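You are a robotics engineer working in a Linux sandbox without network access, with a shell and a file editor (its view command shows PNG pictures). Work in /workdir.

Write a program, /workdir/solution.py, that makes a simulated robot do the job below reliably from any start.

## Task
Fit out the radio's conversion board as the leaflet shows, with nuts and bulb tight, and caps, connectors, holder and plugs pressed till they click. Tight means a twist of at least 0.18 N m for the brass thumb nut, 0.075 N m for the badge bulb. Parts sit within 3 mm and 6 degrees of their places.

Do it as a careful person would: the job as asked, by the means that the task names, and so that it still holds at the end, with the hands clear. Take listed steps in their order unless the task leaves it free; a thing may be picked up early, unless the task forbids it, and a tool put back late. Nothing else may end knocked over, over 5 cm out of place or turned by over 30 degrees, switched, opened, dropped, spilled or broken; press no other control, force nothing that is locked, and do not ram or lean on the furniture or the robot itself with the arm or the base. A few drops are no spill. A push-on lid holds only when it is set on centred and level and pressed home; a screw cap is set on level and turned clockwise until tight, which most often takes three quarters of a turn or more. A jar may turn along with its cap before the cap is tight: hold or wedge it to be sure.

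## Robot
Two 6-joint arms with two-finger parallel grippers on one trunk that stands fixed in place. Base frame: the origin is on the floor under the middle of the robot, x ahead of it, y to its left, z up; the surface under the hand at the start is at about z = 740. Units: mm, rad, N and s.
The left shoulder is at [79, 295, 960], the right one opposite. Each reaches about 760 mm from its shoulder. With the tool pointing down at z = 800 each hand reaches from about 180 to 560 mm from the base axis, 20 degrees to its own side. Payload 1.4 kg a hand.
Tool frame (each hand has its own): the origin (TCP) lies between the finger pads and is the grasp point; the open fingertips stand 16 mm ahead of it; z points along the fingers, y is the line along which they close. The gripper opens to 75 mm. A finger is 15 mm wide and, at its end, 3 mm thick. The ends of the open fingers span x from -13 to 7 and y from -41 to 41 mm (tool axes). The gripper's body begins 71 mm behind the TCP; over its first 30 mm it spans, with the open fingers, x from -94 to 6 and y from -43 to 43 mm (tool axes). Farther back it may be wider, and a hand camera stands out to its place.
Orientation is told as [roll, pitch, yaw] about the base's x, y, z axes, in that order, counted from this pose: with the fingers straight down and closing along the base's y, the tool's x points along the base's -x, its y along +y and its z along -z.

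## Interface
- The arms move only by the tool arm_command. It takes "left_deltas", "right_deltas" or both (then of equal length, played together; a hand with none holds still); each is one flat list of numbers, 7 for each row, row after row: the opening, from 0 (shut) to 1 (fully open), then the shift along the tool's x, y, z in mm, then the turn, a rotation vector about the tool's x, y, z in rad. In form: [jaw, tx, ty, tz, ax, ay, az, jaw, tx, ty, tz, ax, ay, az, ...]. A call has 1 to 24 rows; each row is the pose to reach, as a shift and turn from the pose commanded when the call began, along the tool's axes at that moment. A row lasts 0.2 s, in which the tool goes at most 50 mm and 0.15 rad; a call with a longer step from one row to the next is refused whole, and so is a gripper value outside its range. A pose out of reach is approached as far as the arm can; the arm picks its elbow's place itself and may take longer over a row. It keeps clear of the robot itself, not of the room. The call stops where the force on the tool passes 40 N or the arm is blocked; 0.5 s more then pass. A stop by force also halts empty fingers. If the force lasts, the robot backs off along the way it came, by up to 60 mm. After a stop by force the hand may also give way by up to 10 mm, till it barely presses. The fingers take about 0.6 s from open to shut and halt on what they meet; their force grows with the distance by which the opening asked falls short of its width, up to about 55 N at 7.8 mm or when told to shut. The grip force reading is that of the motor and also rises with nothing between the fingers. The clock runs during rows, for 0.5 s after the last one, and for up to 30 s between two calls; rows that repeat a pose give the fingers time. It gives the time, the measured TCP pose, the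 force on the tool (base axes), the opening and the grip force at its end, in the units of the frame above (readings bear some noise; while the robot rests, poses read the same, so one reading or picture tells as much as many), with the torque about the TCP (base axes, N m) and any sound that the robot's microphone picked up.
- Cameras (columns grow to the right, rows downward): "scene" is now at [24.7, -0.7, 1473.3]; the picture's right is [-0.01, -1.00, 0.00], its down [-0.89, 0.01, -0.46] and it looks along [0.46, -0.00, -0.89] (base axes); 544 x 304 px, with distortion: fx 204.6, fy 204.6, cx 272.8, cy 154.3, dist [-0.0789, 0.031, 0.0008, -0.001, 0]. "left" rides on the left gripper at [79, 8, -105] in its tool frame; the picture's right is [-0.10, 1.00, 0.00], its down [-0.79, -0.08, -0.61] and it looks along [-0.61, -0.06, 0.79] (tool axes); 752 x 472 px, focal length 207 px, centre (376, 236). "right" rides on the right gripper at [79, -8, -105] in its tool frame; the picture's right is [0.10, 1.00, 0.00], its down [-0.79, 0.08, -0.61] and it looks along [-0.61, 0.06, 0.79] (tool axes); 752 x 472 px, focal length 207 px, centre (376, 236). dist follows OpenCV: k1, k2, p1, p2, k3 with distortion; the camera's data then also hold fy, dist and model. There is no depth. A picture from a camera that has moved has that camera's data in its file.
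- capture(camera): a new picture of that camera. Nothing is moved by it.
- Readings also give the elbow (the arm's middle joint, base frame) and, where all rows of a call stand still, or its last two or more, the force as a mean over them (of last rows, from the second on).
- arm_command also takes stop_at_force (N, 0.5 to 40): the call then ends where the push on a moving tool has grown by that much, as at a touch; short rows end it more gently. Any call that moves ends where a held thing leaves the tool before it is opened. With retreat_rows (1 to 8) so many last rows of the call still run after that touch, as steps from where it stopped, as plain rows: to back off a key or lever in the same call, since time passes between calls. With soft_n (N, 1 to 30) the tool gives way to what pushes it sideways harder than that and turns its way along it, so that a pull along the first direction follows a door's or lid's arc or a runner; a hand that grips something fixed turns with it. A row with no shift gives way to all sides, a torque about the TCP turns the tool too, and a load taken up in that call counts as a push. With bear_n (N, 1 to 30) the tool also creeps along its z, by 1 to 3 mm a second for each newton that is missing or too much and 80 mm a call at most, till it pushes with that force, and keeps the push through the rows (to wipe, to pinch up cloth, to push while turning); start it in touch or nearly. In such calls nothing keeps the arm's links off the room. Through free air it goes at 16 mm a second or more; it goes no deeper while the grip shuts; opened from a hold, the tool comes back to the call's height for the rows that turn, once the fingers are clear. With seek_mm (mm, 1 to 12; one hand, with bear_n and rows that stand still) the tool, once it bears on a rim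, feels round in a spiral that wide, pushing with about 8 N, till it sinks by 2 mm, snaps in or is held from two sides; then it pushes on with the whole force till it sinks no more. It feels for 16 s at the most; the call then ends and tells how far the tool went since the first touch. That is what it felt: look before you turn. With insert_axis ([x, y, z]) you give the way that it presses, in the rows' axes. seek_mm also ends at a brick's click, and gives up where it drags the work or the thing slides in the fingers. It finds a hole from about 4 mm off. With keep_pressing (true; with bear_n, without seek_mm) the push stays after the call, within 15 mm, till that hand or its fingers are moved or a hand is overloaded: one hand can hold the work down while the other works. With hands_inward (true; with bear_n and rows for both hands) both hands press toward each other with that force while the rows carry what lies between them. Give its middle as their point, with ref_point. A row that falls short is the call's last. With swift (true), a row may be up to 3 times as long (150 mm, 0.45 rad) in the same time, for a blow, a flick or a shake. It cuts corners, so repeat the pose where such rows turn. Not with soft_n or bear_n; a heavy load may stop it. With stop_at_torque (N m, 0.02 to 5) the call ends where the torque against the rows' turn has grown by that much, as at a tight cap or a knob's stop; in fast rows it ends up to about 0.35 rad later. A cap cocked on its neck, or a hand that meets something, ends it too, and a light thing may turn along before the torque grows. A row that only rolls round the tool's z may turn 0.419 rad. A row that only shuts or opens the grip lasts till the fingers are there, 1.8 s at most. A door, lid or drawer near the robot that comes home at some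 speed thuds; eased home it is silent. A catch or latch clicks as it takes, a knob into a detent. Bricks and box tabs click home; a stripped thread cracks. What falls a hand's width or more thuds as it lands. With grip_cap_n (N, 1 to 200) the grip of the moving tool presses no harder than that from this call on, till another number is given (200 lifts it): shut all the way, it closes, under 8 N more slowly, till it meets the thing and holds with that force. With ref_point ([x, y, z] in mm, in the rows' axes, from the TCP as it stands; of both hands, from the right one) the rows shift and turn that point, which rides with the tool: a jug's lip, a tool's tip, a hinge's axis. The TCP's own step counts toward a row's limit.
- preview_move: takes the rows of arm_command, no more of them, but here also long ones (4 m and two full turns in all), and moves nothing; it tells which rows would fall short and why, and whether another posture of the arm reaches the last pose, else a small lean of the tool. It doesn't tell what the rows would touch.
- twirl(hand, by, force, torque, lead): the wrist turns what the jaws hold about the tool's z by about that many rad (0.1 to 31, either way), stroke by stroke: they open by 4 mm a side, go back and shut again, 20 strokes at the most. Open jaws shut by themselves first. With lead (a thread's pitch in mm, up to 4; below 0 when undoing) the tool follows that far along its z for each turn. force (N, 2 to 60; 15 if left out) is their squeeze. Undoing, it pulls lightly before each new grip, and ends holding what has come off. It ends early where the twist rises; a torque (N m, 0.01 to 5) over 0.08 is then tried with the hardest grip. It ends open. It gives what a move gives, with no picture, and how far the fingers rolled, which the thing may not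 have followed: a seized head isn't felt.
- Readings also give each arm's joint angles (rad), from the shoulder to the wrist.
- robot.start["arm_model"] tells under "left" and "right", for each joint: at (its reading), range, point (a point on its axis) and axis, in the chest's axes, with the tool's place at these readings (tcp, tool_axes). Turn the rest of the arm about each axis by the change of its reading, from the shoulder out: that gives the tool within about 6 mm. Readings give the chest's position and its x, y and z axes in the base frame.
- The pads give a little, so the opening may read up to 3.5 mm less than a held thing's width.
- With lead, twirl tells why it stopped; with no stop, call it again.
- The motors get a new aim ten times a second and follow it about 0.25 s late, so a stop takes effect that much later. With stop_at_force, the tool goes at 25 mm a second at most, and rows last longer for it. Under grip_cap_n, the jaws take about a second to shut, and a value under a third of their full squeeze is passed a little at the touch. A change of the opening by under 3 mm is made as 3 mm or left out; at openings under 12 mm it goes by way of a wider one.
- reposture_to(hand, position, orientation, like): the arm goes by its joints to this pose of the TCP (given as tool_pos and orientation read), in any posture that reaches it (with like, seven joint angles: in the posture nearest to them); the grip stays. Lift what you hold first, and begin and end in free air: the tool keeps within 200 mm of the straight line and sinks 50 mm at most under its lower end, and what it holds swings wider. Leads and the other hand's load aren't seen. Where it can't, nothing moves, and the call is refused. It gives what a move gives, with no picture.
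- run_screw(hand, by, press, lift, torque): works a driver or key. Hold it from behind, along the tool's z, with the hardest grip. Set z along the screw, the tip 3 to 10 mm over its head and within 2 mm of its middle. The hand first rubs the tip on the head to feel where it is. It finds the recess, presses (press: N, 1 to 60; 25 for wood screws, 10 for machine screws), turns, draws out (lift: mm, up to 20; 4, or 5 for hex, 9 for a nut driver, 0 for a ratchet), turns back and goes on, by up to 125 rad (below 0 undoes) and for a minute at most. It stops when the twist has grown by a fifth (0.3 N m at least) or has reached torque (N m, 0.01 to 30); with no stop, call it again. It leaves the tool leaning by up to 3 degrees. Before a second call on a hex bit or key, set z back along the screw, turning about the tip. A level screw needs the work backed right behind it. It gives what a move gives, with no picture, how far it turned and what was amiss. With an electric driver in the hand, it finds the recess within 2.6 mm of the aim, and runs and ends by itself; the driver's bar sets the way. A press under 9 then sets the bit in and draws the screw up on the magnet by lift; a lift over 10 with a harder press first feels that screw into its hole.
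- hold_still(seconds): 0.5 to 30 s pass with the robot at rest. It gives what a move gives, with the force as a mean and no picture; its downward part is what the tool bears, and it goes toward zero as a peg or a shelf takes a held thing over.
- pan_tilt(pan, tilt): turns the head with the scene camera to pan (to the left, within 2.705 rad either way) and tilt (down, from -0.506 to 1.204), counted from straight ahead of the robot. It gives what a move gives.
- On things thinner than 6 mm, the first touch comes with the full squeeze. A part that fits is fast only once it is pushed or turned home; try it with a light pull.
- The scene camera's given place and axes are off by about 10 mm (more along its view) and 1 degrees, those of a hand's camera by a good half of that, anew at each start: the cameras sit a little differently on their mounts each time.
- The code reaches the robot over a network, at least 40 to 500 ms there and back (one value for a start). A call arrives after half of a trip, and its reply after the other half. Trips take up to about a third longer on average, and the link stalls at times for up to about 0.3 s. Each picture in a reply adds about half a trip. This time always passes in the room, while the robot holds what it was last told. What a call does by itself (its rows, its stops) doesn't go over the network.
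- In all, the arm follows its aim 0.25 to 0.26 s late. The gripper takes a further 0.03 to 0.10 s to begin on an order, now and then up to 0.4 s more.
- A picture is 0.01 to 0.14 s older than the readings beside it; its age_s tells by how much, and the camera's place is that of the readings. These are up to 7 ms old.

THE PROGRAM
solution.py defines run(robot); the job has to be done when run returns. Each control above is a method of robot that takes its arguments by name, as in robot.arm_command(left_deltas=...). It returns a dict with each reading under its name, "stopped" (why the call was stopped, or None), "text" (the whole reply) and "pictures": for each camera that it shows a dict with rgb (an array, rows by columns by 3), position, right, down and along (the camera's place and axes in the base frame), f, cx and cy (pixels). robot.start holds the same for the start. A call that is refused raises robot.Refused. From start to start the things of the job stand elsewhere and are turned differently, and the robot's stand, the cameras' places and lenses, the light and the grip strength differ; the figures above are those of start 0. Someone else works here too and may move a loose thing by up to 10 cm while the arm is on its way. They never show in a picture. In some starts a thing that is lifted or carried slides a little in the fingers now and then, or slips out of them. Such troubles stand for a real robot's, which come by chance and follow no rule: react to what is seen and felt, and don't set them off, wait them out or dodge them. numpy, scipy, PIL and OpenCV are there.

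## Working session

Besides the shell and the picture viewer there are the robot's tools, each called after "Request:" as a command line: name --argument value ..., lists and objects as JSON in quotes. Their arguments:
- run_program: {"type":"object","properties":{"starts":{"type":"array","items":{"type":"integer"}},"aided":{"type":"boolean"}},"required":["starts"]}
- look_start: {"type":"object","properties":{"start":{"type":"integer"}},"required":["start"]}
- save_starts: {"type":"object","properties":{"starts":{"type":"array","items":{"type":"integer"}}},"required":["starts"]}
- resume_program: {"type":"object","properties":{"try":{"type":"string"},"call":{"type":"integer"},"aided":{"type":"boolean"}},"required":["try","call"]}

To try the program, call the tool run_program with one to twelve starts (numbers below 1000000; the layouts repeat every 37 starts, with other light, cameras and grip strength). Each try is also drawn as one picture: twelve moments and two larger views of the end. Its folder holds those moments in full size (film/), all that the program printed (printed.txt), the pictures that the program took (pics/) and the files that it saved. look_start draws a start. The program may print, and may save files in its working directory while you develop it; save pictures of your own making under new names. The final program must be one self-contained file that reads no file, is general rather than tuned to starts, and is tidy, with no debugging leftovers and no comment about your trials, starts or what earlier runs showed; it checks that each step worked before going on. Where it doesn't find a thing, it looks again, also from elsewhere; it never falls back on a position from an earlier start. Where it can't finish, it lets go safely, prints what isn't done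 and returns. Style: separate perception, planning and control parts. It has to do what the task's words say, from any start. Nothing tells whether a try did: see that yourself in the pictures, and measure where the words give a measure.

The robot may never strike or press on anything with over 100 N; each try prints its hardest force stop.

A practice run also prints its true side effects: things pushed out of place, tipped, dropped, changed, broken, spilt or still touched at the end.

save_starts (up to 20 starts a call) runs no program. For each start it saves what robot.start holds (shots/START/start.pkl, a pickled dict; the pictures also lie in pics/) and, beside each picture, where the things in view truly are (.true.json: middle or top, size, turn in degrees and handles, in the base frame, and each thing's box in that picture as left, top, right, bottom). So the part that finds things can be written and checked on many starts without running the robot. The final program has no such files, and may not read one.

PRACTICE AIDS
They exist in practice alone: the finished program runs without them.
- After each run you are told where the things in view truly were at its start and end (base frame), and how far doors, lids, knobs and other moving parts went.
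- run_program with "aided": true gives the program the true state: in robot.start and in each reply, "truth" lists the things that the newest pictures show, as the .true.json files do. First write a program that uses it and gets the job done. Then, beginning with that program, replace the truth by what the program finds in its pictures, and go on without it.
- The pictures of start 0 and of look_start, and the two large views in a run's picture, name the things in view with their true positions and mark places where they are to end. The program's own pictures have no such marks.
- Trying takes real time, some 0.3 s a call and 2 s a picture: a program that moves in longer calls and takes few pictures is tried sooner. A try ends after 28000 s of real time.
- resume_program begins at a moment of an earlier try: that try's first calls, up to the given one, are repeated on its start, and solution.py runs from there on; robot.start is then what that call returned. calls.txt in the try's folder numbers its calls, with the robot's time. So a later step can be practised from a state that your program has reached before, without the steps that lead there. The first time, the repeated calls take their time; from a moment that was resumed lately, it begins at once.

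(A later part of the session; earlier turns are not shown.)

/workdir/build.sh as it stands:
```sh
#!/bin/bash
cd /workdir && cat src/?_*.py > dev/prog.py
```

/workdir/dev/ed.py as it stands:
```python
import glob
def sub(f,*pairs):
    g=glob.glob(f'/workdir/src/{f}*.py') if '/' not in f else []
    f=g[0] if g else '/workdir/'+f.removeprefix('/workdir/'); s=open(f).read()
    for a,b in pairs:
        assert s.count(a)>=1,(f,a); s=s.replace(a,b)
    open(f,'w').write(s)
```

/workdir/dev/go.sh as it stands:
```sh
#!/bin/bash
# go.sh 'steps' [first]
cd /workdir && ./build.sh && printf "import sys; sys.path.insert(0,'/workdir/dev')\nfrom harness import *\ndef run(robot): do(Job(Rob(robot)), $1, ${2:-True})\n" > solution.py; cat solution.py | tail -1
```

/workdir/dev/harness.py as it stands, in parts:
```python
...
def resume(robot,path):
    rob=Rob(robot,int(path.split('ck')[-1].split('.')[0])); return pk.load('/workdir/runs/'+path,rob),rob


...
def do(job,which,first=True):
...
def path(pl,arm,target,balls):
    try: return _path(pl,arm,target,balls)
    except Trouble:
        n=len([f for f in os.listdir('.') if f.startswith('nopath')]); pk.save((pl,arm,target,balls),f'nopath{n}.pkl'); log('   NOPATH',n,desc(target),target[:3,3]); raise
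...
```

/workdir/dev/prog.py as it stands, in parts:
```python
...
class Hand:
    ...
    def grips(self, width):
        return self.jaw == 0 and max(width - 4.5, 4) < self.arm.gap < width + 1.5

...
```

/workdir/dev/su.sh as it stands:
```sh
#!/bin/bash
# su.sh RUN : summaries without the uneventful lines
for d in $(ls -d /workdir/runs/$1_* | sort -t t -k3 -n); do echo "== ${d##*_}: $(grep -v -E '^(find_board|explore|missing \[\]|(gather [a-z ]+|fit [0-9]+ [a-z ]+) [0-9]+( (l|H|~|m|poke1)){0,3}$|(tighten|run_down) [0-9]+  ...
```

View /workdir/v/a.png

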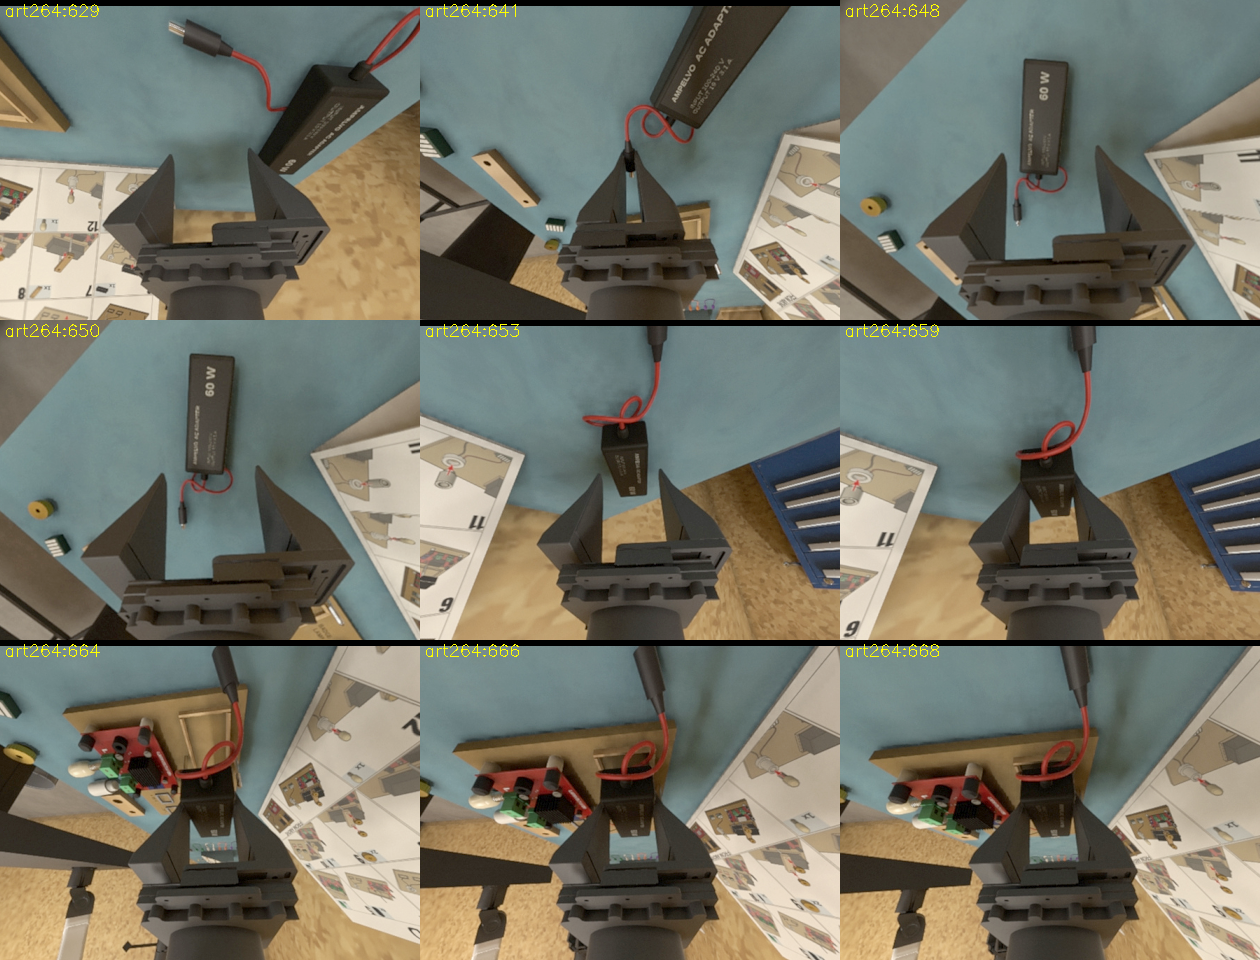

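```bash
cd /workdir; python - <<'E'
import sys; sys.path.insert(0,'dev')
import ed
ed.sub('f_p',("""        shallow, short = -(13 - kind.grips[0].depth) * R[:, :, 2], -np.clip(kind.radius / 4, 3.5, 12) * R[:, :, 2] * (1, 1, 0)
""","""        shallow = -(13 - kind.grips[0].depth) * R[:, :, 2]
        short = -np.clip(kind.radius / 4, 3.5, 12) * R[:, :, 2] * (1, 1, 0)
"""))
E
./build.sh; cat > solution.py <<'E'
import sys; sys.path.insert(0,'/workdir/dev')
from harness import *
def run(robot):
    job,rob=resume(robot,'052_start292/ck564.pkl'); do(job,[11,12],False)
E
```

```text
(no output)
```

Request:
resume_program --try "052_start292" --call 564

```text
start 292: the program ran to its end; ended at 1194 s after 150 calls; force stops 0; side effects: none; picture: runs/057_start292/film.png
truly, at the start (base frame, mm): conversion board middle [479.0, 34.0, 778.0], turned -90.0 degrees; red amplifier module middle [621.0, -279.0, 751.0], turned 180.0 degrees; white spacer middle [274.0, -42.0, 747.0], turned -49.0 degrees; white spacer middle [328.0, -220.0, 747.0], turned -7.0 degrees; white spacer middle [468.0, -349.0, 747.0], turned -30.0 degrees; white spacer middle [613.0, -110.0, 747.0], turned -12.0 degrees; black power supply middle [330.0, 390.0, 761.0], turned 90.0 degrees; wooden clamp bar middle [482.0, 269.0, 746.0], turned 2.0 degrees; black post cap middle [315.0, 140.0, 746.0], turned 100.0 degrees; black post cap middle [619.0, -185.0, 746.0], turned -83.0 degrees; black post cap middle [414.0, -152.0, 746.0], turned -108.0 degrees; black post cap middle [386.0, -192.0, 746.0], turned -69.0 degrees; green terminal block middle [401.0, 205.0, 746.0], turned -32.0 degrees; green terminal block middle [489.0, -408.0, 746.0], turned 63.0 degrees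; brass thumb nut middle [316.0, 57.0, 747.0], turned -129.0 degrees; brass thumb nut middle [527.0, 325.0, 747.0], turned -93.0 degrees
truly, at the end (base frame, mm): conversion board middle [479.0, 34.0, 778.0], turned -90.0 degrees; red amplifier module middle [435.0, 96.0, 780.0], turned -90.0 degrees; black power supply middle [531.0, 97.0, 771.0], turned -91.0 degrees; wooden clamp bar middle [532.0, 92.0, 793.0], turned -90.0 degrees; black post cap middle [467.0, 145.0, 778.0], turned -123.0 degrees; green terminal block middle [408.0, 114.0, 782.0], turned 90.0 degrees; green terminal block middle [408.0, 78.0, 782.0], turned -90.0 degrees; brass thumb nut middle [316.0, 57.0, 747.0], turned -129.0 degrees; brass thumb nut middle [309.0, 129.0, 747.0], turned 177.0 degrees; green lever connector middle [288.0, 243.0, 747.0], turned 180.0 degrees; green lever connector middle [336.0, 276.0, 747.0], turned 97.0 degrees; badge lamp holder middle [289.0, 297.0, 753.0], turned 2.0 degrees; badge bulb middle [341.0, 209.0, 750.0], turned 92.0 degrees; supply plug middle [488.0, 235.0, 752.0], turned 89.0 degrees; brown test lead middle [325.0, -558.0, 743.0]; green test lead middle [394.0, -558.0, 743.0]
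```

```bash
cd /workdir; cat runs/057_start292/sum.txt; ls runs | tail -3; ls runs/052_start259 | head -5; grep -c TRUE-err runs/052_start259/log.txt
```

```text
fit 11 power supply 564 l s [588: the plug is not where it was] s l s H l LAB0 l [661: the power supply does not lie as it seemed] ^
clear_cord 11 power supply 686
fit 12 clamp bar 688
cpu 26 calls 714 left []
055_start264
056_start264
057_start292
calls.txt
ck101.pkl
ck124.pkl
ck145.pkl
ck169.pkl
0
```

```bash
cd /workdir; dev/go.sh 'range(20)' "'g'"; cp -r src src_058
```

```text
def run(robot): do(Job(Rob(robot)), range(20), 'g')
```

Request:
run_program --starts '[273,275,276,277,278,279,280,281,282,283,284,285]'

```text
start 273: the program ran to its end; ended at 1859 s after 1136 calls; force stops 0; side effects: none; picture: runs/058_start273/film.png
truly, at the start (base frame, mm): conversion board middle [578.0, 92.0, 778.0], turned -89.0 degrees; red amplifier module middle [592.0, -213.0, 751.0], turned 68.0 degrees; white spacer middle [438.0, 42.0, 747.0], turned 38.0 degrees; white spacer middle [558.0, -69.0, 747.0], turned -13.0 degrees; white spacer middle [390.0, 91.0, 747.0], turned 79.0 degrees; white spacer middle [355.0, -79.0, 747.0], turned 83.0 degrees; black power supply middle [628.0, 320.0, 756.0], turned -87.0 degrees; wooden clamp bar middle [483.0, 289.0, 746.0], turned -26.0 degrees; black post cap middle [429.0, -289.0, 746.0], turned -75.0 degrees; black post cap middle [369.0, -231.0, 746.0], turned -14.0 degrees; black post cap middle [466.0, -113.0, 746.0], turned -152.0 degrees; black post cap middle [525.0, -88.0, 746.0], turned -4.0 degrees; green terminal block middle [422.0, -130.0, 746.0], turned -165.0 degrees; green terminal block middle [424.0, 132.0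, 746.0], turned -53.0 degrees; brass thumb nut middle [398.0, 227.0, 747.0], turned -1.0 degrees; brass thumb nut middle [423.0, 451.0, 747.0], turned 78.0 degrees
truly, at the end (base frame, mm): conversion board middle [579.0, 92.0, 778.0], turned -89.0 degrees; red amplifier module middle [533.0, 154.0, 780.0], turned -89.0 degrees; black power supply middle [630.0, 155.0, 771.0], turned -90.0 degrees; wooden clamp bar middle [629.0, 152.0, 793.0], turned -89.0 degrees; green terminal block middle [507.0, 136.0, 782.0], turned 92.0 degrees; green terminal block middle [506.0, 172.0, 782.0], turned 92.0 degrees; brass thumb nut middle [664.0, 151.0, 806.0], turned -43.0 degrees; brass thumb nut middle [596.0, 150.0, 806.0], turned 74.0 degrees; green lever connector middle [528.0, -9.0, 762.0], turned 91.0 degrees; green lever connector middle [527.0, 47.0, 762.0], turned -89.0 degrees; badge lamp holder middle [630.0, 7.0, 779.0], turned 87.0 degrees; badge bulb middle [631.0, 7.0, 810.0], turned 93.0 degrees; brown test lead middle [375.0, -508.0, 743.0]; brown test plug middle [358.0, -594.0, 746.0], turned 0.0 degrees; brown test plug middle [392.0, -594.0, 746.0], turned 0.0 degrees; green test lead middle [444.0, -508.0, 743.0]

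start 275: the program ran to its end; ended at 2023 s after 1339 calls; force stops 0; side effects: none; picture: runs/058_start275/film.png
truly, at the start (base frame, mm): conversion board middle [525.0, -70.0, 778.0], turned -90.0 degrees; red amplifier module middle [486.0, -484.0, 751.0], turned -27.0 degrees; white spacer middle [630.0, -234.0, 747.0], turned -62.0 degrees; white spacer middle [700.0, -265.0, 747.0], turned 177.0 degrees; white spacer middle [380.0, -242.0, 747.0], turned -42.0 degrees; white spacer middle [526.0, -341.0, 747.0], turned -81.0 degrees; black power supply middle [660.0, 270.0, 756.0], turned 112.0 degrees; wooden clamp bar middle [338.0, 90.0, 746.0], turned 165.0 degrees; black post cap middle [349.0, -275.0, 746.0], turned -30.0 degrees; black post cap middle [481.0, -399.0, 746.0], turned -162.0 degrees; black post cap middle [669.0, -339.0, 746.0], turned -111.0 degrees; black post cap middle [579.0, -403.0, 746.0], turned -152.0 degrees; green terminal block middle [495.0, -263.0, 746.0], turned -44.0 degrees; green terminal block middle [423.0, -224.0, 746.0], turned -77.0 degrees; brass thumb nut middle [373.0, 333.0, 747.0], turned 61.0 degrees; brass thumb nut middle [346.0, -23.0, 747.0], turned -142.0 degrees
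truly, at the end (base frame, mm): conversion board middle [522.0, -67.0, 778.0], turned -89.0 degrees; red amplifier module middle [477.0, -6.0, 780.0], turned -89.0 degrees; black power supply middle [574.0, -5.0, 771.0], turned -89.0 degrees; wooden clamp bar middle [574.0, -9.0, 793.0], turned 91.0 degrees; green terminal block middle [451.0, -24.0, 782.0], turned -88.0 degrees; green terminal block middle [450.0, 12.0, 782.0], turned -90.0 degrees; brass thumb nut middle [539.0, -9.0, 806.0], turned 0.0 degrees; brass thumb nut middle [607.0, -8.0, 806.0], turned -143.0 degrees; green lever connector middle [472.0, -168.0, 762.0], turned 91.0 degrees; green lever connector middle [471.0, -112.0, 762.0], turned -89.0 degrees; badge lamp holder middle [574.0, -153.0, 779.0], turned 33.0 degrees; badge bulb middle [574.0, -153.0, 810.0], turned 57.0 degrees; brown test lead middle [375.0, -658.0, 743.0]; green test lead middle [444.0, -658.0, 743.0]; brown test plug middle [358.0, -744.0, 746.0], turned 0.0 degrees; brown test plug middle [392.0, -744.0, 746.0], turned 0.0 degrees

start 276: the program ran to its end; ended at 2071 s after 1279 calls; force stops 0; side effects: none; picture: runs/058_start276/film.png
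truly, at the start (base frame, mm): conversion board middle [593.0, 141.0, 778.0], turned -91.0 degrees; red amplifier module middle [619.0, -119.0, 751.0], turned -84.0 degrees; white spacer middle [577.0, -33.0, 747.0], turned 9.0 degrees; white spacer middle [449.0, 182.0, 747.0], turned 145.0 degrees; white spacer middle [450.0, -15.0, 747.0], turned -88.0 degrees; white spacer middle [420.0, -59.0, 747.0], turned 116.0 degrees; black power supply middle [688.0, 350.0, 756.0], turned -153.0 degrees; wooden clamp bar middle [564.0, 342.0, 746.0], turned 56.0 degrees; black post cap middle [529.0, -266.0, 746.0], turned 7.0 degrees; black post cap middle [382.0, -37.0, 746.0], turned 149.0 degrees; black post cap middle [488.0, -138.0, 746.0], turned -90.0 degrees; green terminal block middle [446.0, -203.0, 746.0], turned 33.0 degrees; green terminal block middle [412.0, -98.0, 746.0], turned -96.0 degrees; brass thumb nut middle [507.0, 420.0, 747.0], turned 157.0 degrees; brass thumb nut middle [421.0, 459.0, 747.0], turned -161.0 degrees; green lever connector middle [420.0, 249.0, 747.0], turned 19.0 degrees
truly, at the end (base frame, mm): conversion board middle [594.0, 141.0, 778.0], turned -92.0 degrees; red amplifier module middle [552.0, 204.0, 780.0], turned -91.0 degrees; white spacer middle [582.0, 154.0, 762.0], turned 6.0 degrees; black power supply middle [649.0, 201.0, 771.0], turned -92.0 degrees; wooden clamp bar middle [648.0, 198.0, 793.0], turned 87.0 degrees; black post cap middle [583.0, 154.0, 778.0], turned -136.0 degrees; green terminal block middle [524.0, 186.0, 782.0], turned -91.0 degrees; green terminal block middle [525.0, 222.0, 782.0], turned -91.0 degrees; brass thumb nut middle [682.0, 196.0, 806.0], turned 141.0 degrees; brass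 thumb nut middle [614.0, 198.0, 806.0], turned 80.0 degrees; green lever connector middle [541.0, 98.0, 762.0], turned 88.0 degrees; green lever connector middle [539.0, 42.0, 762.0], turned 88.0 degrees; badge lamp holder middle [642.0, 53.0, 778.0], turned 99.0 degrees; badge bulb middle [642.0, 53.0, 810.0], turned -10.0 degrees; supply plug middle [553.0, 246.0, 793.0], turned 155.0 degrees; brown test plug middle [408.0, -544.0, 746.0], turned 0.0 degrees

start 277: the program ran to its end; ended at 1881 s after 1081 calls; force stops 0; side effects: none; picture: runs/058_start277/film.png
truly, at the start (base frame, mm): conversion board middle [490.0, -130.0, 778.0], turned -93.0 degrees; red amplifier module middle [528.0, -392.0, 751.0], turned -68.0 degrees; white spacer middle [285.0, -392.0, 747.0], turned 144.0 degrees; white spacer middle [320.0, -291.0, 747.0], turned -96.0 degrees; white spacer middle [458.0, -303.0, 747.0], turned 27.0 degrees; white spacer middle [617.0, -126.0, 747.0], turned -133.0 degrees; black power supply middle [413.0, 237.0, 756.0], turned 102.0 degrees; wooden clamp bar middle [514.0, 85.0, 746.0], turned 131.0 degrees; black post cap middle [339.0, -54.0, 746.0], turned 31.0 degrees; black post cap middle [668.0, -443.0, 746.0], turned 126.0 degrees; black post cap middle [575.0, -524.0, 746.0], turned 167.0 degrees; black post cap middle [286.0, -302.0, 746.0], turned -40.0 degrees; green terminal block middle [352.0, 60.0, 746.0], turned 19.0 degrees; green terminal block middle [320.0, -7.0, 746.0], turned -60.0 degrees; brass thumb nut middle [364.0, 107.0, 747.0], turned -103.0 degrees; brass thumb nut middle [425.0, 50.0, 747.0], turned -27.0 degrees
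truly, at the end (base frame, mm): conversion board middle [490.0, -129.0, 778.0], turned -93.0 degrees; red amplifier module middle [449.0, -65.0, 780.0], turned -93.0 degrees; white spacer middle [415.0, -112.0, 762.0], turned -158.0 degrees; white spacer middle [420.0, -15.0, 762.0], turned 6.0 degrees; white spacer middle [478.0, -115.0, 762.0], turned 69.0 degrees; black power supply middle [546.0, -70.0, 771.0], turned -94.0 degrees; wooden clamp bar middle [545.0, -74.0, 793.0], turned -94.0 degrees; black post cap middle [484.0, -18.0, 778.0], turned 128.0 degrees; black post cap middle [415.0, -112.0, 778.0], turned 115.0 degrees; black post cap middle [420.0, -14.0, 778.0], turned -138.0 degrees; black post cap middle [479.0, -116.0, 778.0], turned -66.0 degrees; green terminal block middle [421.0, -81.0, 782.0], turned 87.0 degrees; green terminal block middle [423.0, -45.0, 782.0], turned -94.0 degrees; brass thumb nut middle [511.0, -72.0, 806.0], turned 139.0 degrees; brass thumb nut middle [579.0, -76.0, 806.0], turned -73.0 degrees; green lever connector middle [436.0, -170.0, 762.0], turned -93.0 degrees

start 278: the program ran to its end; ended at 2134 s after 1137 calls; force stops 0; side effects: none; picture: runs/058_start278/film.png
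truly, at the start (base frame, mm): conversion board middle [525.0, 80.0, 778.0], turned -90.0 degrees; red amplifier module middle [428.0, -338.0, 751.0], turned 128.0 degrees; white spacer middle [532.0, -207.0, 747.0], turned -110.0 degrees; white spacer middle [515.0, -164.0, 747.0], turned 37.0 degrees; white spacer middle [464.0, -153.0, 747.0], turned 163.0 degrees; white spacer middle [528.0, -124.0, 747.0], turned -107.0 degrees; black power supply middle [633.0, 309.0, 756.0], turned -89.0 degrees; wooden clamp bar middle [382.0, 235.0, 746.0], turned -162.0 degrees; black post cap middle [470.0, -79.0, 746.0], turned 96.0 degrees; green terminal block middle [657.0, -3.0, 746.0], turned -86.0 degrees; green terminal block middle [492.0, -233.0, 746.0], turned 74.0 degrees; brass thumb nut middle [384.0, 436.0, 747.0], turned -112.0 degrees; brass thumb nut middle [428.0, 340.0, 747.0], turned 116.0 degrees; green lever connector middle [382.0, 123.0, 747.0], turned 2.0 degrees; green lever connector middle [485.0, 266.0, 747.0], turned 37.0 degrees; badge lamp holder middle [661.0, 193.0, 753.0], turned 53.0 degrees
truly, at the end (base frame, mm): conversion board middle [524.0, 80.0, 778.0], turned -91.0 degrees; red amplifier module middle [481.0, 142.0, 780.0], turned -90.0 degrees; white spacer middle [448.0, 94.0, 762.0], turned -66.0 degrees; black power supply middle [577.0, 142.0, 771.0], turned -90.0 degrees; wooden clamp bar middle [577.0, 137.0, 793.0], turned -90.0 degrees; black post cap middle [448.0, 93.0, 778.0], turned -178.0 degrees; green terminal block middle [454.0, 124.0, 782.0], turned -89.0 degrees; green terminal block middle [454.0, 160.0, 782.0], turned -91.0 degrees; brass thumb nut middle [543.0, 137.0, 806.0], turned 103.0 degrees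; brass thumb nut middle [611.0, 137.0, 806.0], turned 68.0 degrees; green lever connector middle [472.0, 36.0, 762.0], turned 89.0 degrees; green lever connector middle [471.0, -20.0, 762.0], turned 89.0 degrees; badge lamp holder middle [574.0, -7.0, 779.0], turned 54.0 degrees; badge bulb middle [575.0, -6.0, 810.0], turned 114.0 degrees; brown test lead middle [375.0, -508.0, 743.0]; brown test plug middle [358.0, -594.0, 746.0], turned 0.0 degrees

start 279: the program ran to its end; ended at 1875 s after 1108 calls; force stops 0; side effects: none; picture: runs/058_start279/film.png
truly, at the start (base frame, mm): conversion board middle [572.0, 77.0, 778.0], turned -88.0 degrees; red amplifier module middle [605.0, -141.0, 751.0], turned -18.0 degrees; white spacer middle [509.0, -91.0, 747.0], turned -44.0 degrees; white spacer middle [379.0, -176.0, 747.0], turned -41.0 degrees; white spacer middle [669.0, -241.0, 747.0], turned 40.0 degrees; black power supply middle [651.0, 293.0, 756.0], turned -105.0 degrees; wooden clamp bar middle [416.0, 425.0, 746.0], turned -127.0 degrees; black post cap middle [487.0, -129.0, 746.0], turned -121.0 degrees; black post cap middle [427.0, -84.0, 746.0], turned 134.0 degrees; black post cap middle [537.0, -249.0, 746.0], turned -13.0 degrees; black post cap middle [495.0, -300.0, 746.0], turned -30.0 degrees; green terminal block middle [436.0, -278.0, 746.0], turned 46.0 degrees; green terminal block middle [475.0, -183.0, 746.0], turned -136.0 degrees; brass thumb nut middle [376.0, 328.0, 747.0], turned 31.0 degrees; brass thumb nut middle [567.0, 304.0, 747.0], turned 58.0 degrees; green lever connector middle [411.0, 169.0, 747.0], turned 38.0 degrees
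truly, at the end (base frame, mm): conversion board middle [571.0, 77.0, 778.0], turned -89.0 degrees; red amplifier module middle [525.0, 138.0, 780.0], turned -89.0 degrees; white spacer middle [559.0, 90.0, 762.0], turned -36.0 degrees; black power supply middle [621.0, 140.0, 771.0], turned -89.0 degrees; wooden clamp bar middle [621.0, 137.0, 793.0], turned -89.0 degrees; black post cap middle [559.0, 90.0, 778.0], turned -92.0 degrees; green terminal block middle [499.0, 120.0, 782.0], turned -88.0 degrees; green terminal block middle [498.0, 156.0, 782.0], turned -88.0 degrees; brass thumb nut middle [588.0, 135.0, 806.0], turned -86.0 degrees; brass thumb nut middle [656.0, 137.0, 806.0], turned 29.0 degrees; green lever connector middle [520.0, 32.0, 762.0], turned 92.0 degrees; green lever connector middle [521.0, -24.0, 762.0], turned -88.0 degrees; badge lamp holder middle [623.0, -8.0, 779.0], turned -92.0 degrees; badge bulb middle [623.0, -8.0, 810.0], turned -33.0 degrees; brown test lead middle [425.0, -508.0, 743.0]; brown test plug middle [408.0, -594.0, 746.0], turned 0.0 degrees

start 280: the program ran to its end; ended at 2399 s after 1234 calls; force stops 0; side effects: none; picture: runs/058_start280/film.png
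truly, at the start (base frame, mm): conversion board middle [548.0, 110.0, 778.0], turned -96.0 degrees; red amplifier module middle [643.0, -151.0, 751.0], turned -84.0 degrees; white spacer middle [491.0, -212.0, 747.0], turned -117.0 degrees; white spacer middle [443.0, -176.0, 747.0], turned 56.0 degrees; white spacer middle [336.0, -259.0, 747.0], turned 118.0 degrees; black power supply middle [623.0, 317.0, 756.0], turned 174.0 degrees; wooden clamp bar middle [415.0, 367.0, 746.0], turned -63.0 degrees; black post cap middle [354.0, -156.0, 746.0], turned -180.0 degrees; black post cap middle [523.0, -309.0, 746.0], turned 126.0 degrees; black post cap middle [554.0, -215.0, 746.0], turned 19.0 degrees; black post cap middle [417.0, -129.0, 746.0], turned -159.0 degrees; green terminal block middle [494.0, -102.0, 746.0], turned -171.0 degrees; green terminal block middle [590.0, -360.0, 746.0], turned -174.0 degrees; brass thumb nut middle [456.0, 432.0, 747.0], turned -140.0 degrees; brass thumb nut middle [367.0, 257.0, 747.0], turned 128.0 degrees; green lever connector middle [327.0, 386.0, 747.0], turned 0.0 degrees
truly, at the end (base frame, mm): conversion board middle [551.0, 117.0, 778.0], turned -95.0 degrees; red amplifier module middle [513.0, 183.0, 780.0], turned -95.0 degrees; white spacer middle [540.0, 131.0, 762.0], turned 58.0 degrees; black power supply middle [609.0, 174.0, 771.0], turned -95.0 degrees; wooden clamp bar middle [608.0, 170.0, 793.0], turned -95.0 degrees; black post cap middle [541.0, 131.0, 778.0], turned 127.0 degrees; black post cap middle [550.0, 229.0, 778.0], turned -128.0 degrees; green terminal block middle [488.0, 203.0, 782.0], turned -96.0 degrees; green terminal block middle [484.0, 168.0, 782.0], turned 85.0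 degrees; brass thumb nut middle [575.0, 173.0, 806.0], turned 119.0 degrees; brass thumb nut middle [642.0, 167.0, 806.0], turned 47.0 degrees; green lever connector middle [490.0, 22.0, 762.0], turned 85.0 degrees; green lever connector middle [495.0, 78.0, 762.0], turned 85.0 degrees; badge lamp holder middle [593.0, 27.0, 779.0], turned 110.0 degrees; badge bulb middle [594.0, 27.0, 810.0], turned 143.0 degrees; brown test lead middle [375.0, -508.0, 743.0]

start 281: the program ran to its end; ended at 1905 s after 1083 calls; force stops 0; side effects: none; picture: runs/058_start281/film.png
truly, at the start (base frame, mm): conversion board middle [525.0, 130.0, 778.0], turned -90.0 degrees; red amplifier module middle [441.0, -279.0, 751.0], turned 141.0 degrees; white spacer middle [588.0, -199.0, 747.0], turned -8.0 degrees; white spacer middle [582.0, -78.0, 747.0], turned -54.0 degrees; white spacer middle [384.0, -15.0, 747.0], turned -54.0 degrees; white spacer middle [635.0, -186.0, 747.0], turned -137.0 degrees; black power supply middle [620.0, 383.0, 756.0], turned -89.0 degrees; wooden clamp bar middle [424.0, 537.0, 746.0], turned 29.0 degrees; black post cap middle [649.0, 103.0, 746.0], turned 88.0 degrees; black post cap middle [649.0, 35.0, 746.0], turned 99.0 degrees; black post cap middle [563.0, -36.0, 746.0], turned 47.0 degrees; black post cap middle [431.0, -157.0, 746.0], turned -158.0 degrees; green terminal block middle [553.0, -202.0, 746.0], turned -166.0 degrees; green terminal block middle [479.0, -56.0, 746.0], turned -82.0 degrees; brass thumb nut middle [366.0, 301.0, 747.0], turned -122.0 degrees; brass thumb nut middle [446.0, 329.0, 747.0], turned -92.0 degrees
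truly, at the end (base frame, mm): conversion board middle [526.0, 130.0, 778.0], turned -91.0 degrees; red amplifier module middle [482.0, 192.0, 780.0], turned -90.0 degrees; white spacer middle [450.0, 143.0, 762.0], turned 37.0 degrees; white spacer middle [514.0, 143.0, 762.0], turned -54.0 degrees; black power supply middle [579.0, 192.0, 771.0], turned -91.0 degrees; wooden clamp bar middle [579.0, 187.0, 793.0], turned -91.0 degrees; black post cap middle [514.0, 143.0, 778.0], turned 62.0 degrees; black post cap middle [515.0, 241.0, 778.0], turned 164.0 degrees; black post cap middle [450.0, 144.0, 778.0], turned -62.0 degrees; green terminal block middle [455.0, 174.0, 782.0], turned 90.0 degrees; green terminal block middle [455.0, 210.0, 782.0], turned -90.0 degrees; brass thumb nut middle [612.0, 187.0, 806.0], turned -6.0 degrees; brass thumb nut middle [544.0, 188.0, 806.0], turned -25.0 degrees; green lever connector middle [473.0, 30.0, 762.0], turned -90.0 degrees; green lever connector middle [473.0, 86.0, 762.0], turned -91.0 degrees; badge lamp holder middle [575.0, 43.0, 779.0], turned 36.0 degrees

start 282: the program ran to its end; ended at 2472 s after 1329 calls; force stops 0; side effects: none; picture: runs/058_start282/film.png
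truly, at the start (base frame, mm): conversion board middle [525.0, 30.0, 778.0], turned -90.0 degrees; red amplifier module middle [647.0, -306.0, 751.0], turned 168.0 degrees; white spacer middle [351.0, 70.0, 747.0], turned -33.0 degrees; white spacer middle [383.0, -175.0, 747.0], turned -145.0 degrees; white spacer middle [370.0, -114.0, 747.0], turned 144.0 degrees; white spacer middle [411.0, -218.0, 747.0], turned -131.0 degrees; black power supply middle [623.0, 271.0, 756.0], turned -62.0 degrees; wooden clamp bar middle [464.0, 387.0, 746.0], turned 139.0 degrees; black post cap middle [462.0, -184.0, 746.0], turned -144.0 degrees; black post cap middle [519.0, -351.0, 746.0], turned -26.0 degrees; black post cap middle [529.0, -255.0, 746.0], turned 111.0 degrees; black post cap middle [548.0, -211.0, 746.0], turned -118.0 degrees; green terminal block middle [427.0, -324.0, 746.0], turned -62.0 degrees; green terminal block middle [398.0, -264.0, 746.0], turned 165.0 degrees; brass thumb nut middle [307.0, 185.0, 747.0], turned -152.0 degrees; brass thumb nut middle [343.0, 343.0, 747.0], turned 55.0 degrees
truly, at the end (base frame, mm): conversion board middle [525.0, 30.0, 778.0], turned -90.0 degrees; red amplifier module middle [481.0, 92.0, 780.0], turned -90.0 degrees; white spacer middle [513.0, 141.0, 762.0], turned -31.0 degrees; white spacer middle [449.0, 141.0, 762.0], turned -108.0 degrees; white spacer middle [449.0, 44.0, 762.0], turned 47.0 degrees; black power supply middle [578.0, 93.0, 771.0], turned -90.0 degrees; wooden clamp bar middle [578.0, 87.0, 793.0], turned 90.0 degrees; black post cap middle [513.0, 141.0, 778.0], turned 73.0 degrees; black post cap middle [449.0, 43.0, 778.0], turned 83.0 degrees; black post cap middle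 [449.0, 141.0, 778.0], turned -106.0 degrees; black post cap middle [513.0, 43.0, 778.0], turned -102.0 degrees; green terminal block middle [454.0, 74.0, 782.0], turned -89.0 degrees; green terminal block middle [454.0, 110.0, 782.0], turned 90.0 degrees; brass thumb nut middle [611.0, 88.0, 806.0], turned -60.0 degrees; brass thumb nut middle [543.0, 88.0, 806.0], turned 163.0 degrees; green lever connector middle [473.0, -14.0, 762.0], turned -89.0 degrees

start 283: the program ran to its end; ended at 2109 s after 1320 calls; force stops 0; side effects: none; picture: runs/058_start283/film.png
truly, at the start (base frame, mm): conversion board middle [525.0, -70.0, 778.0], turned -90.0 degrees; red amplifier module middle [608.0, -351.0, 751.0], turned 4.0 degrees; white spacer middle [432.0, -317.0, 747.0], turned 138.0 degrees; white spacer middle [469.0, -309.0, 747.0], turned -3.0 degrees; white spacer middle [333.0, -232.0, 747.0], turned -52.0 degrees; white spacer middle [500.0, -436.0, 747.0], turned -26.0 degrees; black power supply middle [637.0, 165.0, 756.0], turned -98.0 degrees; wooden clamp bar middle [436.0, 212.0, 746.0], turned -100.0 degrees; black post cap middle [452.0, -258.0, 746.0], turned 137.0 degrees; black post cap middle [491.0, -490.0, 746.0], turned 59.0 degrees; black post cap middle [384.0, -379.0, 746.0], turned -117.0 degrees; black post cap middle [656.0, -251.0, 746.0], turned -129.0 degrees; green terminal block middle [408.0, -244.0, 746.0], turned -67.0 degrees; green terminal block middle [393.0, -320.0, 746.0], turned 55.0 degrees; brass thumb nut middle [564.0, 121.0, 747.0], turned -143.0 degrees; brass thumb nut middle [418.0, 96.0, 747.0], turned -3.0 degrees
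truly, at the end (base frame, mm): conversion board middle [510.0, -148.0, 778.0], turned -100.0 degrees; red amplifier module middle [478.0, -80.0, 780.0], turned -100.0 degrees; white spacer middle [500.0, -134.0, 762.0], turned 147.0 degrees; white spacer middle [438.0, -121.0, 762.0], turned 10.0 degrees; black power supply middle [573.0, -96.0, 771.0], turned -101.0 degrees; wooden clamp bar middle [572.0, -101.0, 793.0], turned 79.0 degrees; black post cap middle [438.0, -122.0, 778.0], turned -116.0 degrees; black post cap middle [501.0, -134.0, 778.0], turned -83.0 degrees; green terminal block middle [449.0, -93.0, 782.0], turned 81.0 degrees; brass thumb nut middle [538.0, -95.0, 806.0], turned 134.0 degrees; brass thumb nut middle [605.0, -107.0, 806.0], turned 0.0 degrees; green lever connector middle [441.0, -237.0, 762.0], turned -101.0 degrees; green lever connector middle [451.0, -182.0, 762.0], turned -101.0 degrees; badge lamp holder middle [544.0, -242.0, 779.0], turned -146.0 degrees; badge bulb middle [544.0, -242.0, 810.0], turned -129.0 degrees; brown test lead middle [375.0, -658.0, 743.0]

start 284: the program ran to its end; ended at 2070 s after 1189 calls; force stops 0; side effects: none; picture: runs/058_start284/film.png
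truly, at the start (base frame, mm): conversion board middle [575.0, 80.0, 778.0], turned -90.0 degrees; red amplifier module middle [650.0, -205.0, 751.0], turned -104.0 degrees; white spacer middle [459.0, -216.0, 747.0], turned 57.0 degrees; white spacer middle [419.0, 96.0, 747.0], turned 9.0 degrees; white spacer middle [430.0, -152.0, 747.0], turned -2.0 degrees; white spacer middle [651.0, -116.0, 747.0], turned 111.0 degrees; black power supply middle [688.0, 298.0, 756.0], turned -176.0 degrees; wooden clamp bar middle [507.0, 286.0, 746.0], turned -61.0 degrees; black post cap middle [471.0, -98.0, 746.0], turned 17.0 degrees; black post cap middle [396.0, -95.0, 746.0], turned 128.0 degrees; black post cap middle [565.0, -201.0, 746.0], turned 61.0 degrees; black post cap middle [427.0, -272.0, 746.0], turned 56.0 degrees; green terminal block middle [426.0, 151.0, 746.0], turned -93.0 degrees; green terminal block middle [518.0, -125.0, 746.0], turned 32.0 degrees; brass thumb nut middle [706.0, 175.0, 747.0], turned -93.0 degrees; brass thumb nut middle [389.0, 294.0, 747.0], turned -86.0 degrees
truly, at the end (base frame, mm): conversion board middle [575.0, 79.0, 778.0], turned -91.0 degrees; red amplifier module middle [531.0, 142.0, 780.0], turned -91.0 degrees; white spacer middle [499.0, 94.0, 762.0], turned 100.0 degrees; white spacer middle [500.0, 192.0, 762.0], turned 56.0 degrees; white spacer middle [563.0, 93.0, 762.0], turned 142.0 degrees; black power supply middle [628.0, 142.0, 771.0], turned -91.0 degrees; wooden clamp bar middle [627.0, 137.0, 793.0], turned -90.0 degrees; black post cap middle [564.0, 190.0, 778.0], turned -171.0 degrees; black post cap middle [563.0, 93.0, 778.0], turned -139.0 degrees; black post cap middle [500.0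, 191.0, 778.0], turned -25.0 degrees; black post cap middle [499.0, 93.0, 778.0], turned 0.0 degrees; green terminal block middle [504.0, 124.0, 782.0], turned -89.0 degrees; green terminal block middle [504.0, 160.0, 782.0], turned -91.0 degrees; brass thumb nut middle [593.0, 137.0, 806.0], turned 171.0 degrees; brass thumb nut middle [661.0, 136.0, 806.0], turned -148.0 degrees; green lever connector middle [522.0, 36.0, 762.0], turned 90.0 degrees

start 285: the program ran to its end; ended at 1609 s after 1004 calls; force stops 0; side effects: none; picture: runs/058_start285/film.png
truly, at the start (base frame, mm): conversion board middle [475.0, -20.0, 778.0], turned -90.0 degrees; red amplifier module middle [548.0, -292.0, 751.0], turned -86.0 degrees; white spacer middle [417.0, -250.0, 747.0], turned -1.0 degrees; white spacer middle [660.0, -353.0, 747.0], turned -2.0 degrees; white spacer middle [352.0, -275.0, 747.0], turned -111.0 degrees; white spacer middle [651.0, -315.0, 747.0], turned 115.0 degrees; black power supply middle [576.0, 246.0, 756.0], turned -98.0 degrees; wooden clamp bar middle [506.0, 185.0, 746.0], turned 0.0 degrees; black post cap middle [441.0, -378.0, 746.0], turned -37.0 degrees; black post cap middle [359.0, -183.0, 746.0], turned -166.0 degrees; black post cap middle [485.0, -200.0, 746.0], turned 119.0 degrees; black post cap middle [454.0, -279.0, 746.0], turned -52.0 degrees; green terminal block middle [399.0, -392.0, 746.0], turned -12.0 degrees; green terminal block middle [573.0, -179.0, 746.0], turned 95.0 degrees; brass thumb nut middle [428.0, 247.0, 747.0], turned 22.0 degrees; brass thumb nut middle [437.0, 154.0, 747.0], turned -114.0 degrees
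truly, at the end (base frame, mm): conversion board middle [476.0, -20.0, 778.0], turned -90.0 degrees; red amplifier module middle [432.0, 42.0, 780.0], turned -90.0 degrees; white spacer middle [464.0, 92.0, 762.0], turned 57.0 degrees; white spacer middle [400.0, 92.0, 762.0], turned 130.0 degrees; black power supply middle [528.0, 42.0, 771.0], turned -90.0 degrees; wooden clamp bar middle [527.0, 39.0, 793.0], turned -90.0 degrees; black post cap middle [464.0, 91.0, 778.0], turned -135.0 degrees; black post cap middle [400.0, 91.0, 778.0], turned 6.0 degrees; green terminal block middle [405.0, 24.0, 782.0], turned -89.0 degrees; green terminal block middle [404.0, 60.0, 782.0], turned -91.0 degrees; brass thumb nut middle [562.0, 38.0, 806.0], turned 35.0 degrees; brass thumb nut middle [494.0, 38.0, 806.0], turned 164.0 degrees; green lever connector middle [424.0, -120.0, 762.0], turned 90.0 degrees; green lever connector middle [424.0, -64.0, 762.0], turned -90.0 degrees; badge lamp holder middle [526.0, -106.0, 779.0], turned 77.0 degrees; badge bulb middle [526.0, -106.0, 810.0], turned 92.0 degrees
```

```bash
cd /workdir; dev/su.sh 058
```

```text
== start273: 6 cap 217 [222: is not where it was] l;clear_lane clamp bar 450 H l;clear_lane lever connector 465 H l;11 power supply 480 H l ^;clear_cord 11 power supply 523 s;17 lever connector 947 ~ m [973: cannot be set in as it is held] l;cpu 110 calls 1136 left [];
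== start275: 4 amplifier 131 [133: is not where it was] s;11 power supply 445 CORD H l H l ^ m m m m m m [535: does not go in] l s H l ^ m m m m m m [632: does not go in] s [648: is not where it was] s H l ^;clear_cord 11 power supply 710 s;14 thumb nut 858 m m m m m;15 plug 1087 s;cpu 150 calls 1339 left [];
== start276: missing ['amplifier'];complete 29 r r r r r s;11 power supply 483 l ^;clear_cord 11 power supply 532;15 plug 878 l l m m [983: : the arm was blocked; the c] ~ l;cpu 126 calls 1279 left [];
== start277: missing ['amplifier', 'thumb nut'];complete 29 r r r r r r s s;gather cap 63 H [66: is not where it was] H [81: : the held thing left the t];8 cap 341 s l l;clear_lane clamp bar 516 H l;clear_lane thumb nut 535 H l;11 power supply 550 ^;clear_cord 11 power supply 580;cpu 134 calls 1081 left [];
== start278: missing ['stand'];complete 30 r;gather cap 83 H l H l H l;9 terminal block 424 l [449: is not where it was] l l;10 terminal block 518 r r;clear_lane bulb 551 H l;11 power supply 567 H l ^;clear_cord 11 power supply 612 s;cpu 125 calls 1137 left [];
== start279: 1 spacer 53 D;clear_lane thumb nut 463 H l;clear_lane lever connector 479 H l;11 power supply 494 H l ^;clear_cord 11 power supply 542;cpu 114 calls 1108 left [];
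== start280: missing ['thumb nut'];complete 29 s;4 amplifier 159 l [180: is not where it was] s l;7 cap 329 ~ l l poke1;clear_lane lever connector 533 H l;11 power supply 548 ^ m m m m m m [608: does not go in] l s H l ^;clear_cord 11 power supply 676 s;19 bulb 1136 s l;cpu 137 calls 1234 left [];
== start281: missing ['thumb nut'];complete 29 s;gather cap 33 H l H l;clear_lane thumb nut 512 H l;clear_cord 11 power supply 570 s;cpu 108 calls 1083 left [];
== start282: missing ['thumb nut'];complete 31 s;clear_lane lever connector 495 H l;clear_cord 11 power supply 543;13 thumb nut 572 [582: : the held thing left the to] [596: : the held thing left the to] s;14 thumb nut 712 H l H ROOM0 H l H ROOM0 H l H ROOM0 H l H ROOM0 H l H ROOM0 H l [825: cannot be turned the right way] H l H ROOM0 H l H ROOM0 H l H ROOM0 H l H ROOM0 H [918: : the held thing left the to] s ~ m;cpu 154 calls 1329 left [];
== start283: clear_lane clamp bar 482 H l;clear_lane thumb nut 498 H l;clear_lane lever connector 513 H l;11 power supply 528 H l ^;clear_cord 11 power supply 576;18 lamp holder 1053 l ~ ~ m m ~ m ~ m m ~ m [1199: does not go in] l ~ ~;cpu 133 calls 1320 left [];
== start284: 4 amplifier 148 H l H ROOM2 H l H l l;clear_lane clamp bar 537 H l;11 power supply 552 l ^;clear_cord 11 power supply 593 s;cpu 114 calls 1189 left [];
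== start285: clear_lane clamp bar 445 H l;clear_lane thumb nut 461 H l;clear_lane lever connector 477 H l;clear_cord 11 power supply 517 s;12 clamp bar 526 [530: is not where it was] m;cpu 102 calls 1004 left [];
```

```bash
cd /workdir; grep -n "fit board" runs/058_start283/log.txt | awk '{s=$0; gsub(/[\[\]]/," ",s); n=split(s,a," "); if (a[n-5]^2+a[n-4]^2>9) print $0}' | head -30; cat dev/lg.sh
```

```text
12:      fit board 874 0.94 3 [  7.1  -1.2 -13.9   2.4   2.5  -0.6]
16:      fit board 1080 0.90 2 [-2.4 -6.2  0.7 -0.4  0.7 -0.3]
37:      fit board 968 0.93 3 [-17.2 -24.1 -11.3  -1.3   2.5  -2.3]
493:      fit board 929 0.84 4 [-3.6  2.9  3.4  0.1 -0.4  0.3]
1293:      fit board 212 0.14 1 [ 0.   3.2  0.5  0.  -0.   0.2]
1294:      fit board 285 0.32 18 [14.9  3.   4.   0.2 -0.4  0.2]
1316:      fit board 211 0.82 15 [-1.9  3.4  3.5  0.1 -0.3  0.2]
1335:      fit board 212 0.85 12 [-0.1  3.   2.9  0.2 -0.3  0.5]
1358:      fit board 212 0.31 4 [ 2.4 -3.   1.1  0.1 -0.2  0.9]
1359:      fit board 343 0.18 1 [25.  20.5  0.4 -0.  -0.1 -0.7]
1372:      fit board 731 0.96 15 [ 2.7  2.2 -0.5 -0.2 -0.   0.4]
1376:      fit board 449 0.47 12 [ 3.7  0.4 -1.9  0.3 -1.   1. ]
1558:      fit board 858 0.14 29 [ 30.7 137.   -2.1   0.   -0.  -11.5]
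1580:      fit board 210 0.86 14 [-0.5  4.5  3.3  0.2 -0.3 -0.1]
1601:      fit board 800 0.12 96 [ 37.4 181.1  -7.9  -0.3   0.5 -17.9]
1643:      fit board 147 0.74 4 [-1.3  4.2  3.   0.4  0.  -0.7]
1685:      fit board 718 0.86 9 [-2.  -2.8  1.  -0.1  0.3  0.1]
2033:      fit board 586 0.82 44 [-1.7 -2.5  4.9 -0.7 -0.1 -1.7]
2034:      fit board 602 0.79 93 [-1.9 -2.8  5.1 -0.1 -0.2 -1.8]
2035:      fit board 602 0.80 86 [-1.9 -2.8  5.1 -0.1 -0.2 -1.8]
2036:      fit board 586 0.82 44 [-1.7 -2.5  4.9 -0.7 -0.1 -1.7]
2073:      fit board 608 0.37 7 [ 0.6 -6.4  0.1 -0.6 -0.4 -0.3]
2074:      fit board 603 0.81 11 [ 0.7 -9.1 -0.3 -0.1 -0.1 -0.8]
2088:      fit board 607 0.80 31 [ 1.  -3.7  5.9 -1.  -0.  -0.9]
2089:      fit board 602 0.74 115 [ 0.7 -4.   6.1 -0.1 -0.3 -1.2]
2090:      fit board 596 0.56 9 [-0.7 -4.5  1.8  0.1 -0.  -1.8]
2091:      fit board 607 0.80 31 [ 1.  -3.7  5.9 -1.  -0.  -0.9]
2124:      fit board 606 0.66 14 [ 0.5 -6.3  1.  -0.7 -1.1 -0.4]
2137:      fit board 608 0.36 72 [ 1.9 -7.   8.8 -1.4 -0.4 -1.7]
2138:      fit board 601 0.48 175 [  0.7 -10.    7.9   0.1  -0.5  -1.8]
#!/bin/bash
# lg.sh RUN from to : compact log between two call numbers
awk -v a=$2 -v b=$3 '/^[0-9]+ /{n=$1} n>=a&&n<=b' $(ls -d /workdir/runs/$1* | awk "{print length,\$0}" | sort -n | head -1 | cut -d" " -f2)/log.txt | grep -v "^[0-9]* capture" | sed -E 's/array\(//; s/ +/ /g; s/<fit\b//; s/<set_in//; s/, +/ /g; s/ M \[[^]]*\]/ /;s/\[ /[/g' | cut -c1-${4:-150}
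```

```bash
cd /workdir; grep -E "LEG|TROUBLE|ROOM|STEP" runs/058_start282/log.txt | sed -n '/fit 13/,/fit 15/p' | cut -c1-170
```

```text
STEP fit 13 thumb nut
  LEG thumb nut [316. 184. 748.] left yaw -89 tilt 35 -> yaw -16 tilt 35 final lean -0.00 width 26
   TROUBLE move stopped: stopped in row 3 (left hand): the held thing left the tool; the commanded pose is now the measured one
  LEG thumb nut [354. 342. 748.] left yaw 75 tilt 35 -> yaw -16 tilt 35 final lean -0.00 width 26
   TROUBLE move stopped: stopped in row 4 (left hand): the held thing left the tool; the commanded pose is now the measured one
  LEG thumb nut [327. 182. 748.] left yaw 45 tilt 40 -> yaw -61 tilt 40 final lean -0.00 width 26
STEP run_down 13 thumb nut
STEP fit 14 thumb nut
  LEG thumb nut [315. 343. 748.] left yaw -80 tilt 10 askew 48.75 lean -0.00 axis [ 0.98 -0.2  -0.  ]
  LEG thumb nut [378. 335. 748.] left yaw -35 tilt 10 askew 48.75 lean 0.00 axis [0.84 0.54 0.  ]
  ROOM []
  LEG thumb nut [378. 335. 748.] left yaw -35 tilt 10 askew 48.75 lean 0.00 axis [0.84 0.54 0.  ]
  LEG thumb nut [380. 330. 748.] left yaw 30 tilt 10 askew 48.75 lean 0.00 axis [ 0.84 -0.54  0.  ]
  ROOM []
  LEG thumb nut [380. 330. 748.] left yaw 30 tilt 10 askew 48.75 lean 0.00 axis [ 0.84 -0.54  0.  ]
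  LEG thumb nut [380. 329. 748.] left yaw -10 tilt 10 askew 48.75 lean -0.00 axis [0.99 0.14 0.  ]
  ROOM []
  LEG thumb nut [380. 329. 748.] left yaw -10 tilt 10 askew 48.75 lean -0.00 axis [0.99 0.14 0.  ]
  LEG thumb nut [378. 330. 748.] left yaw 15 tilt 10 askew 48.75 lean 0.00 axis [ 0.96 -0.29  0.  ]
  ROOM []
  LEG thumb nut [378. 330. 748.] left yaw 15 tilt 10 askew 48.75 lean 0.00 axis [ 0.96 -0.29  0.  ]
  LEG thumb nut [380. 330. 748.] left yaw -10 tilt 10 askew 48.75 lean 0.00 axis [ 0.99  0.14 -0.  ]
  ROOM []
  LEG thumb nut [380. 330. 748.] left yaw -10 tilt 10 askew 48.75 lean 0.00 axis [ 0.99  0.14 -0.  ]
   TROUBLE the thumb nut cannot be turned the right way
  LEG thumb nut [379. 330. 748.] left yaw 75 tilt 10 askew 48.75 lean -0.00 axis [ 0.22 -0.98  0.  ]
  LEG thumb nut [381. 329. 748.] left yaw 80 tilt -10 askew 48.75 lean 0.00 axis [ 0.13 -0.99  0.  ]
  ROOM []
  LEG thumb nut [381. 329. 748.] left yaw 85 tilt -10 askew 48.75 lean 0.00 axis [ 0.04 -1.    0.  ]
  LEG thumb nut [379. 331. 748.] left yaw 70 tilt 10 askew 48.75 lean 0.00 axis [ 0.3  -0.95  0.  ]
  ROOM []
  LEG thumb nut [379. 331. 748.] left yaw 90 tilt 10 askew 48.75 lean 0.00 axis [-0.05 -1.    0.  ]
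  LEG thumb nut [380. 331. 748.] left yaw 65 tilt 10 askew 48.75 lean -0.00 axis [-0.4   0.92 -0.  ]
  ROOM []
  LEG thumb nut [380. 331. 748.] left yaw 85 tilt 10 askew 48.75 lean -0.00 axis [-0.06  1.   -0.  ]
  LEG thumb nut [380. 330. 748.] left yaw 85 tilt -10 askew 48.75 lean -0.00 axis [-0.06  1.   -0.  ]
  ROOM []
  LEG thumb nut [380. 330. 748.] left yaw 60 tilt 10 askew 48.75 lean 0.00 axis [-0.48  0.88 -0.  ]
   TROUBLE move stopped: stopped in row 4 (left hand): the held thing left the tool; the commanded pose is now the measured one
  LEG thumb nut [376. 335. 748.] left yaw -90 tilt -20 -> yaw 90 tilt -20 final lean -0.00 width 26
STEP tighten 14 thumb nut
STEP tighten 13 thumb nut
STEP tighten 14 thumb nut
STEP fit 15 plug
```

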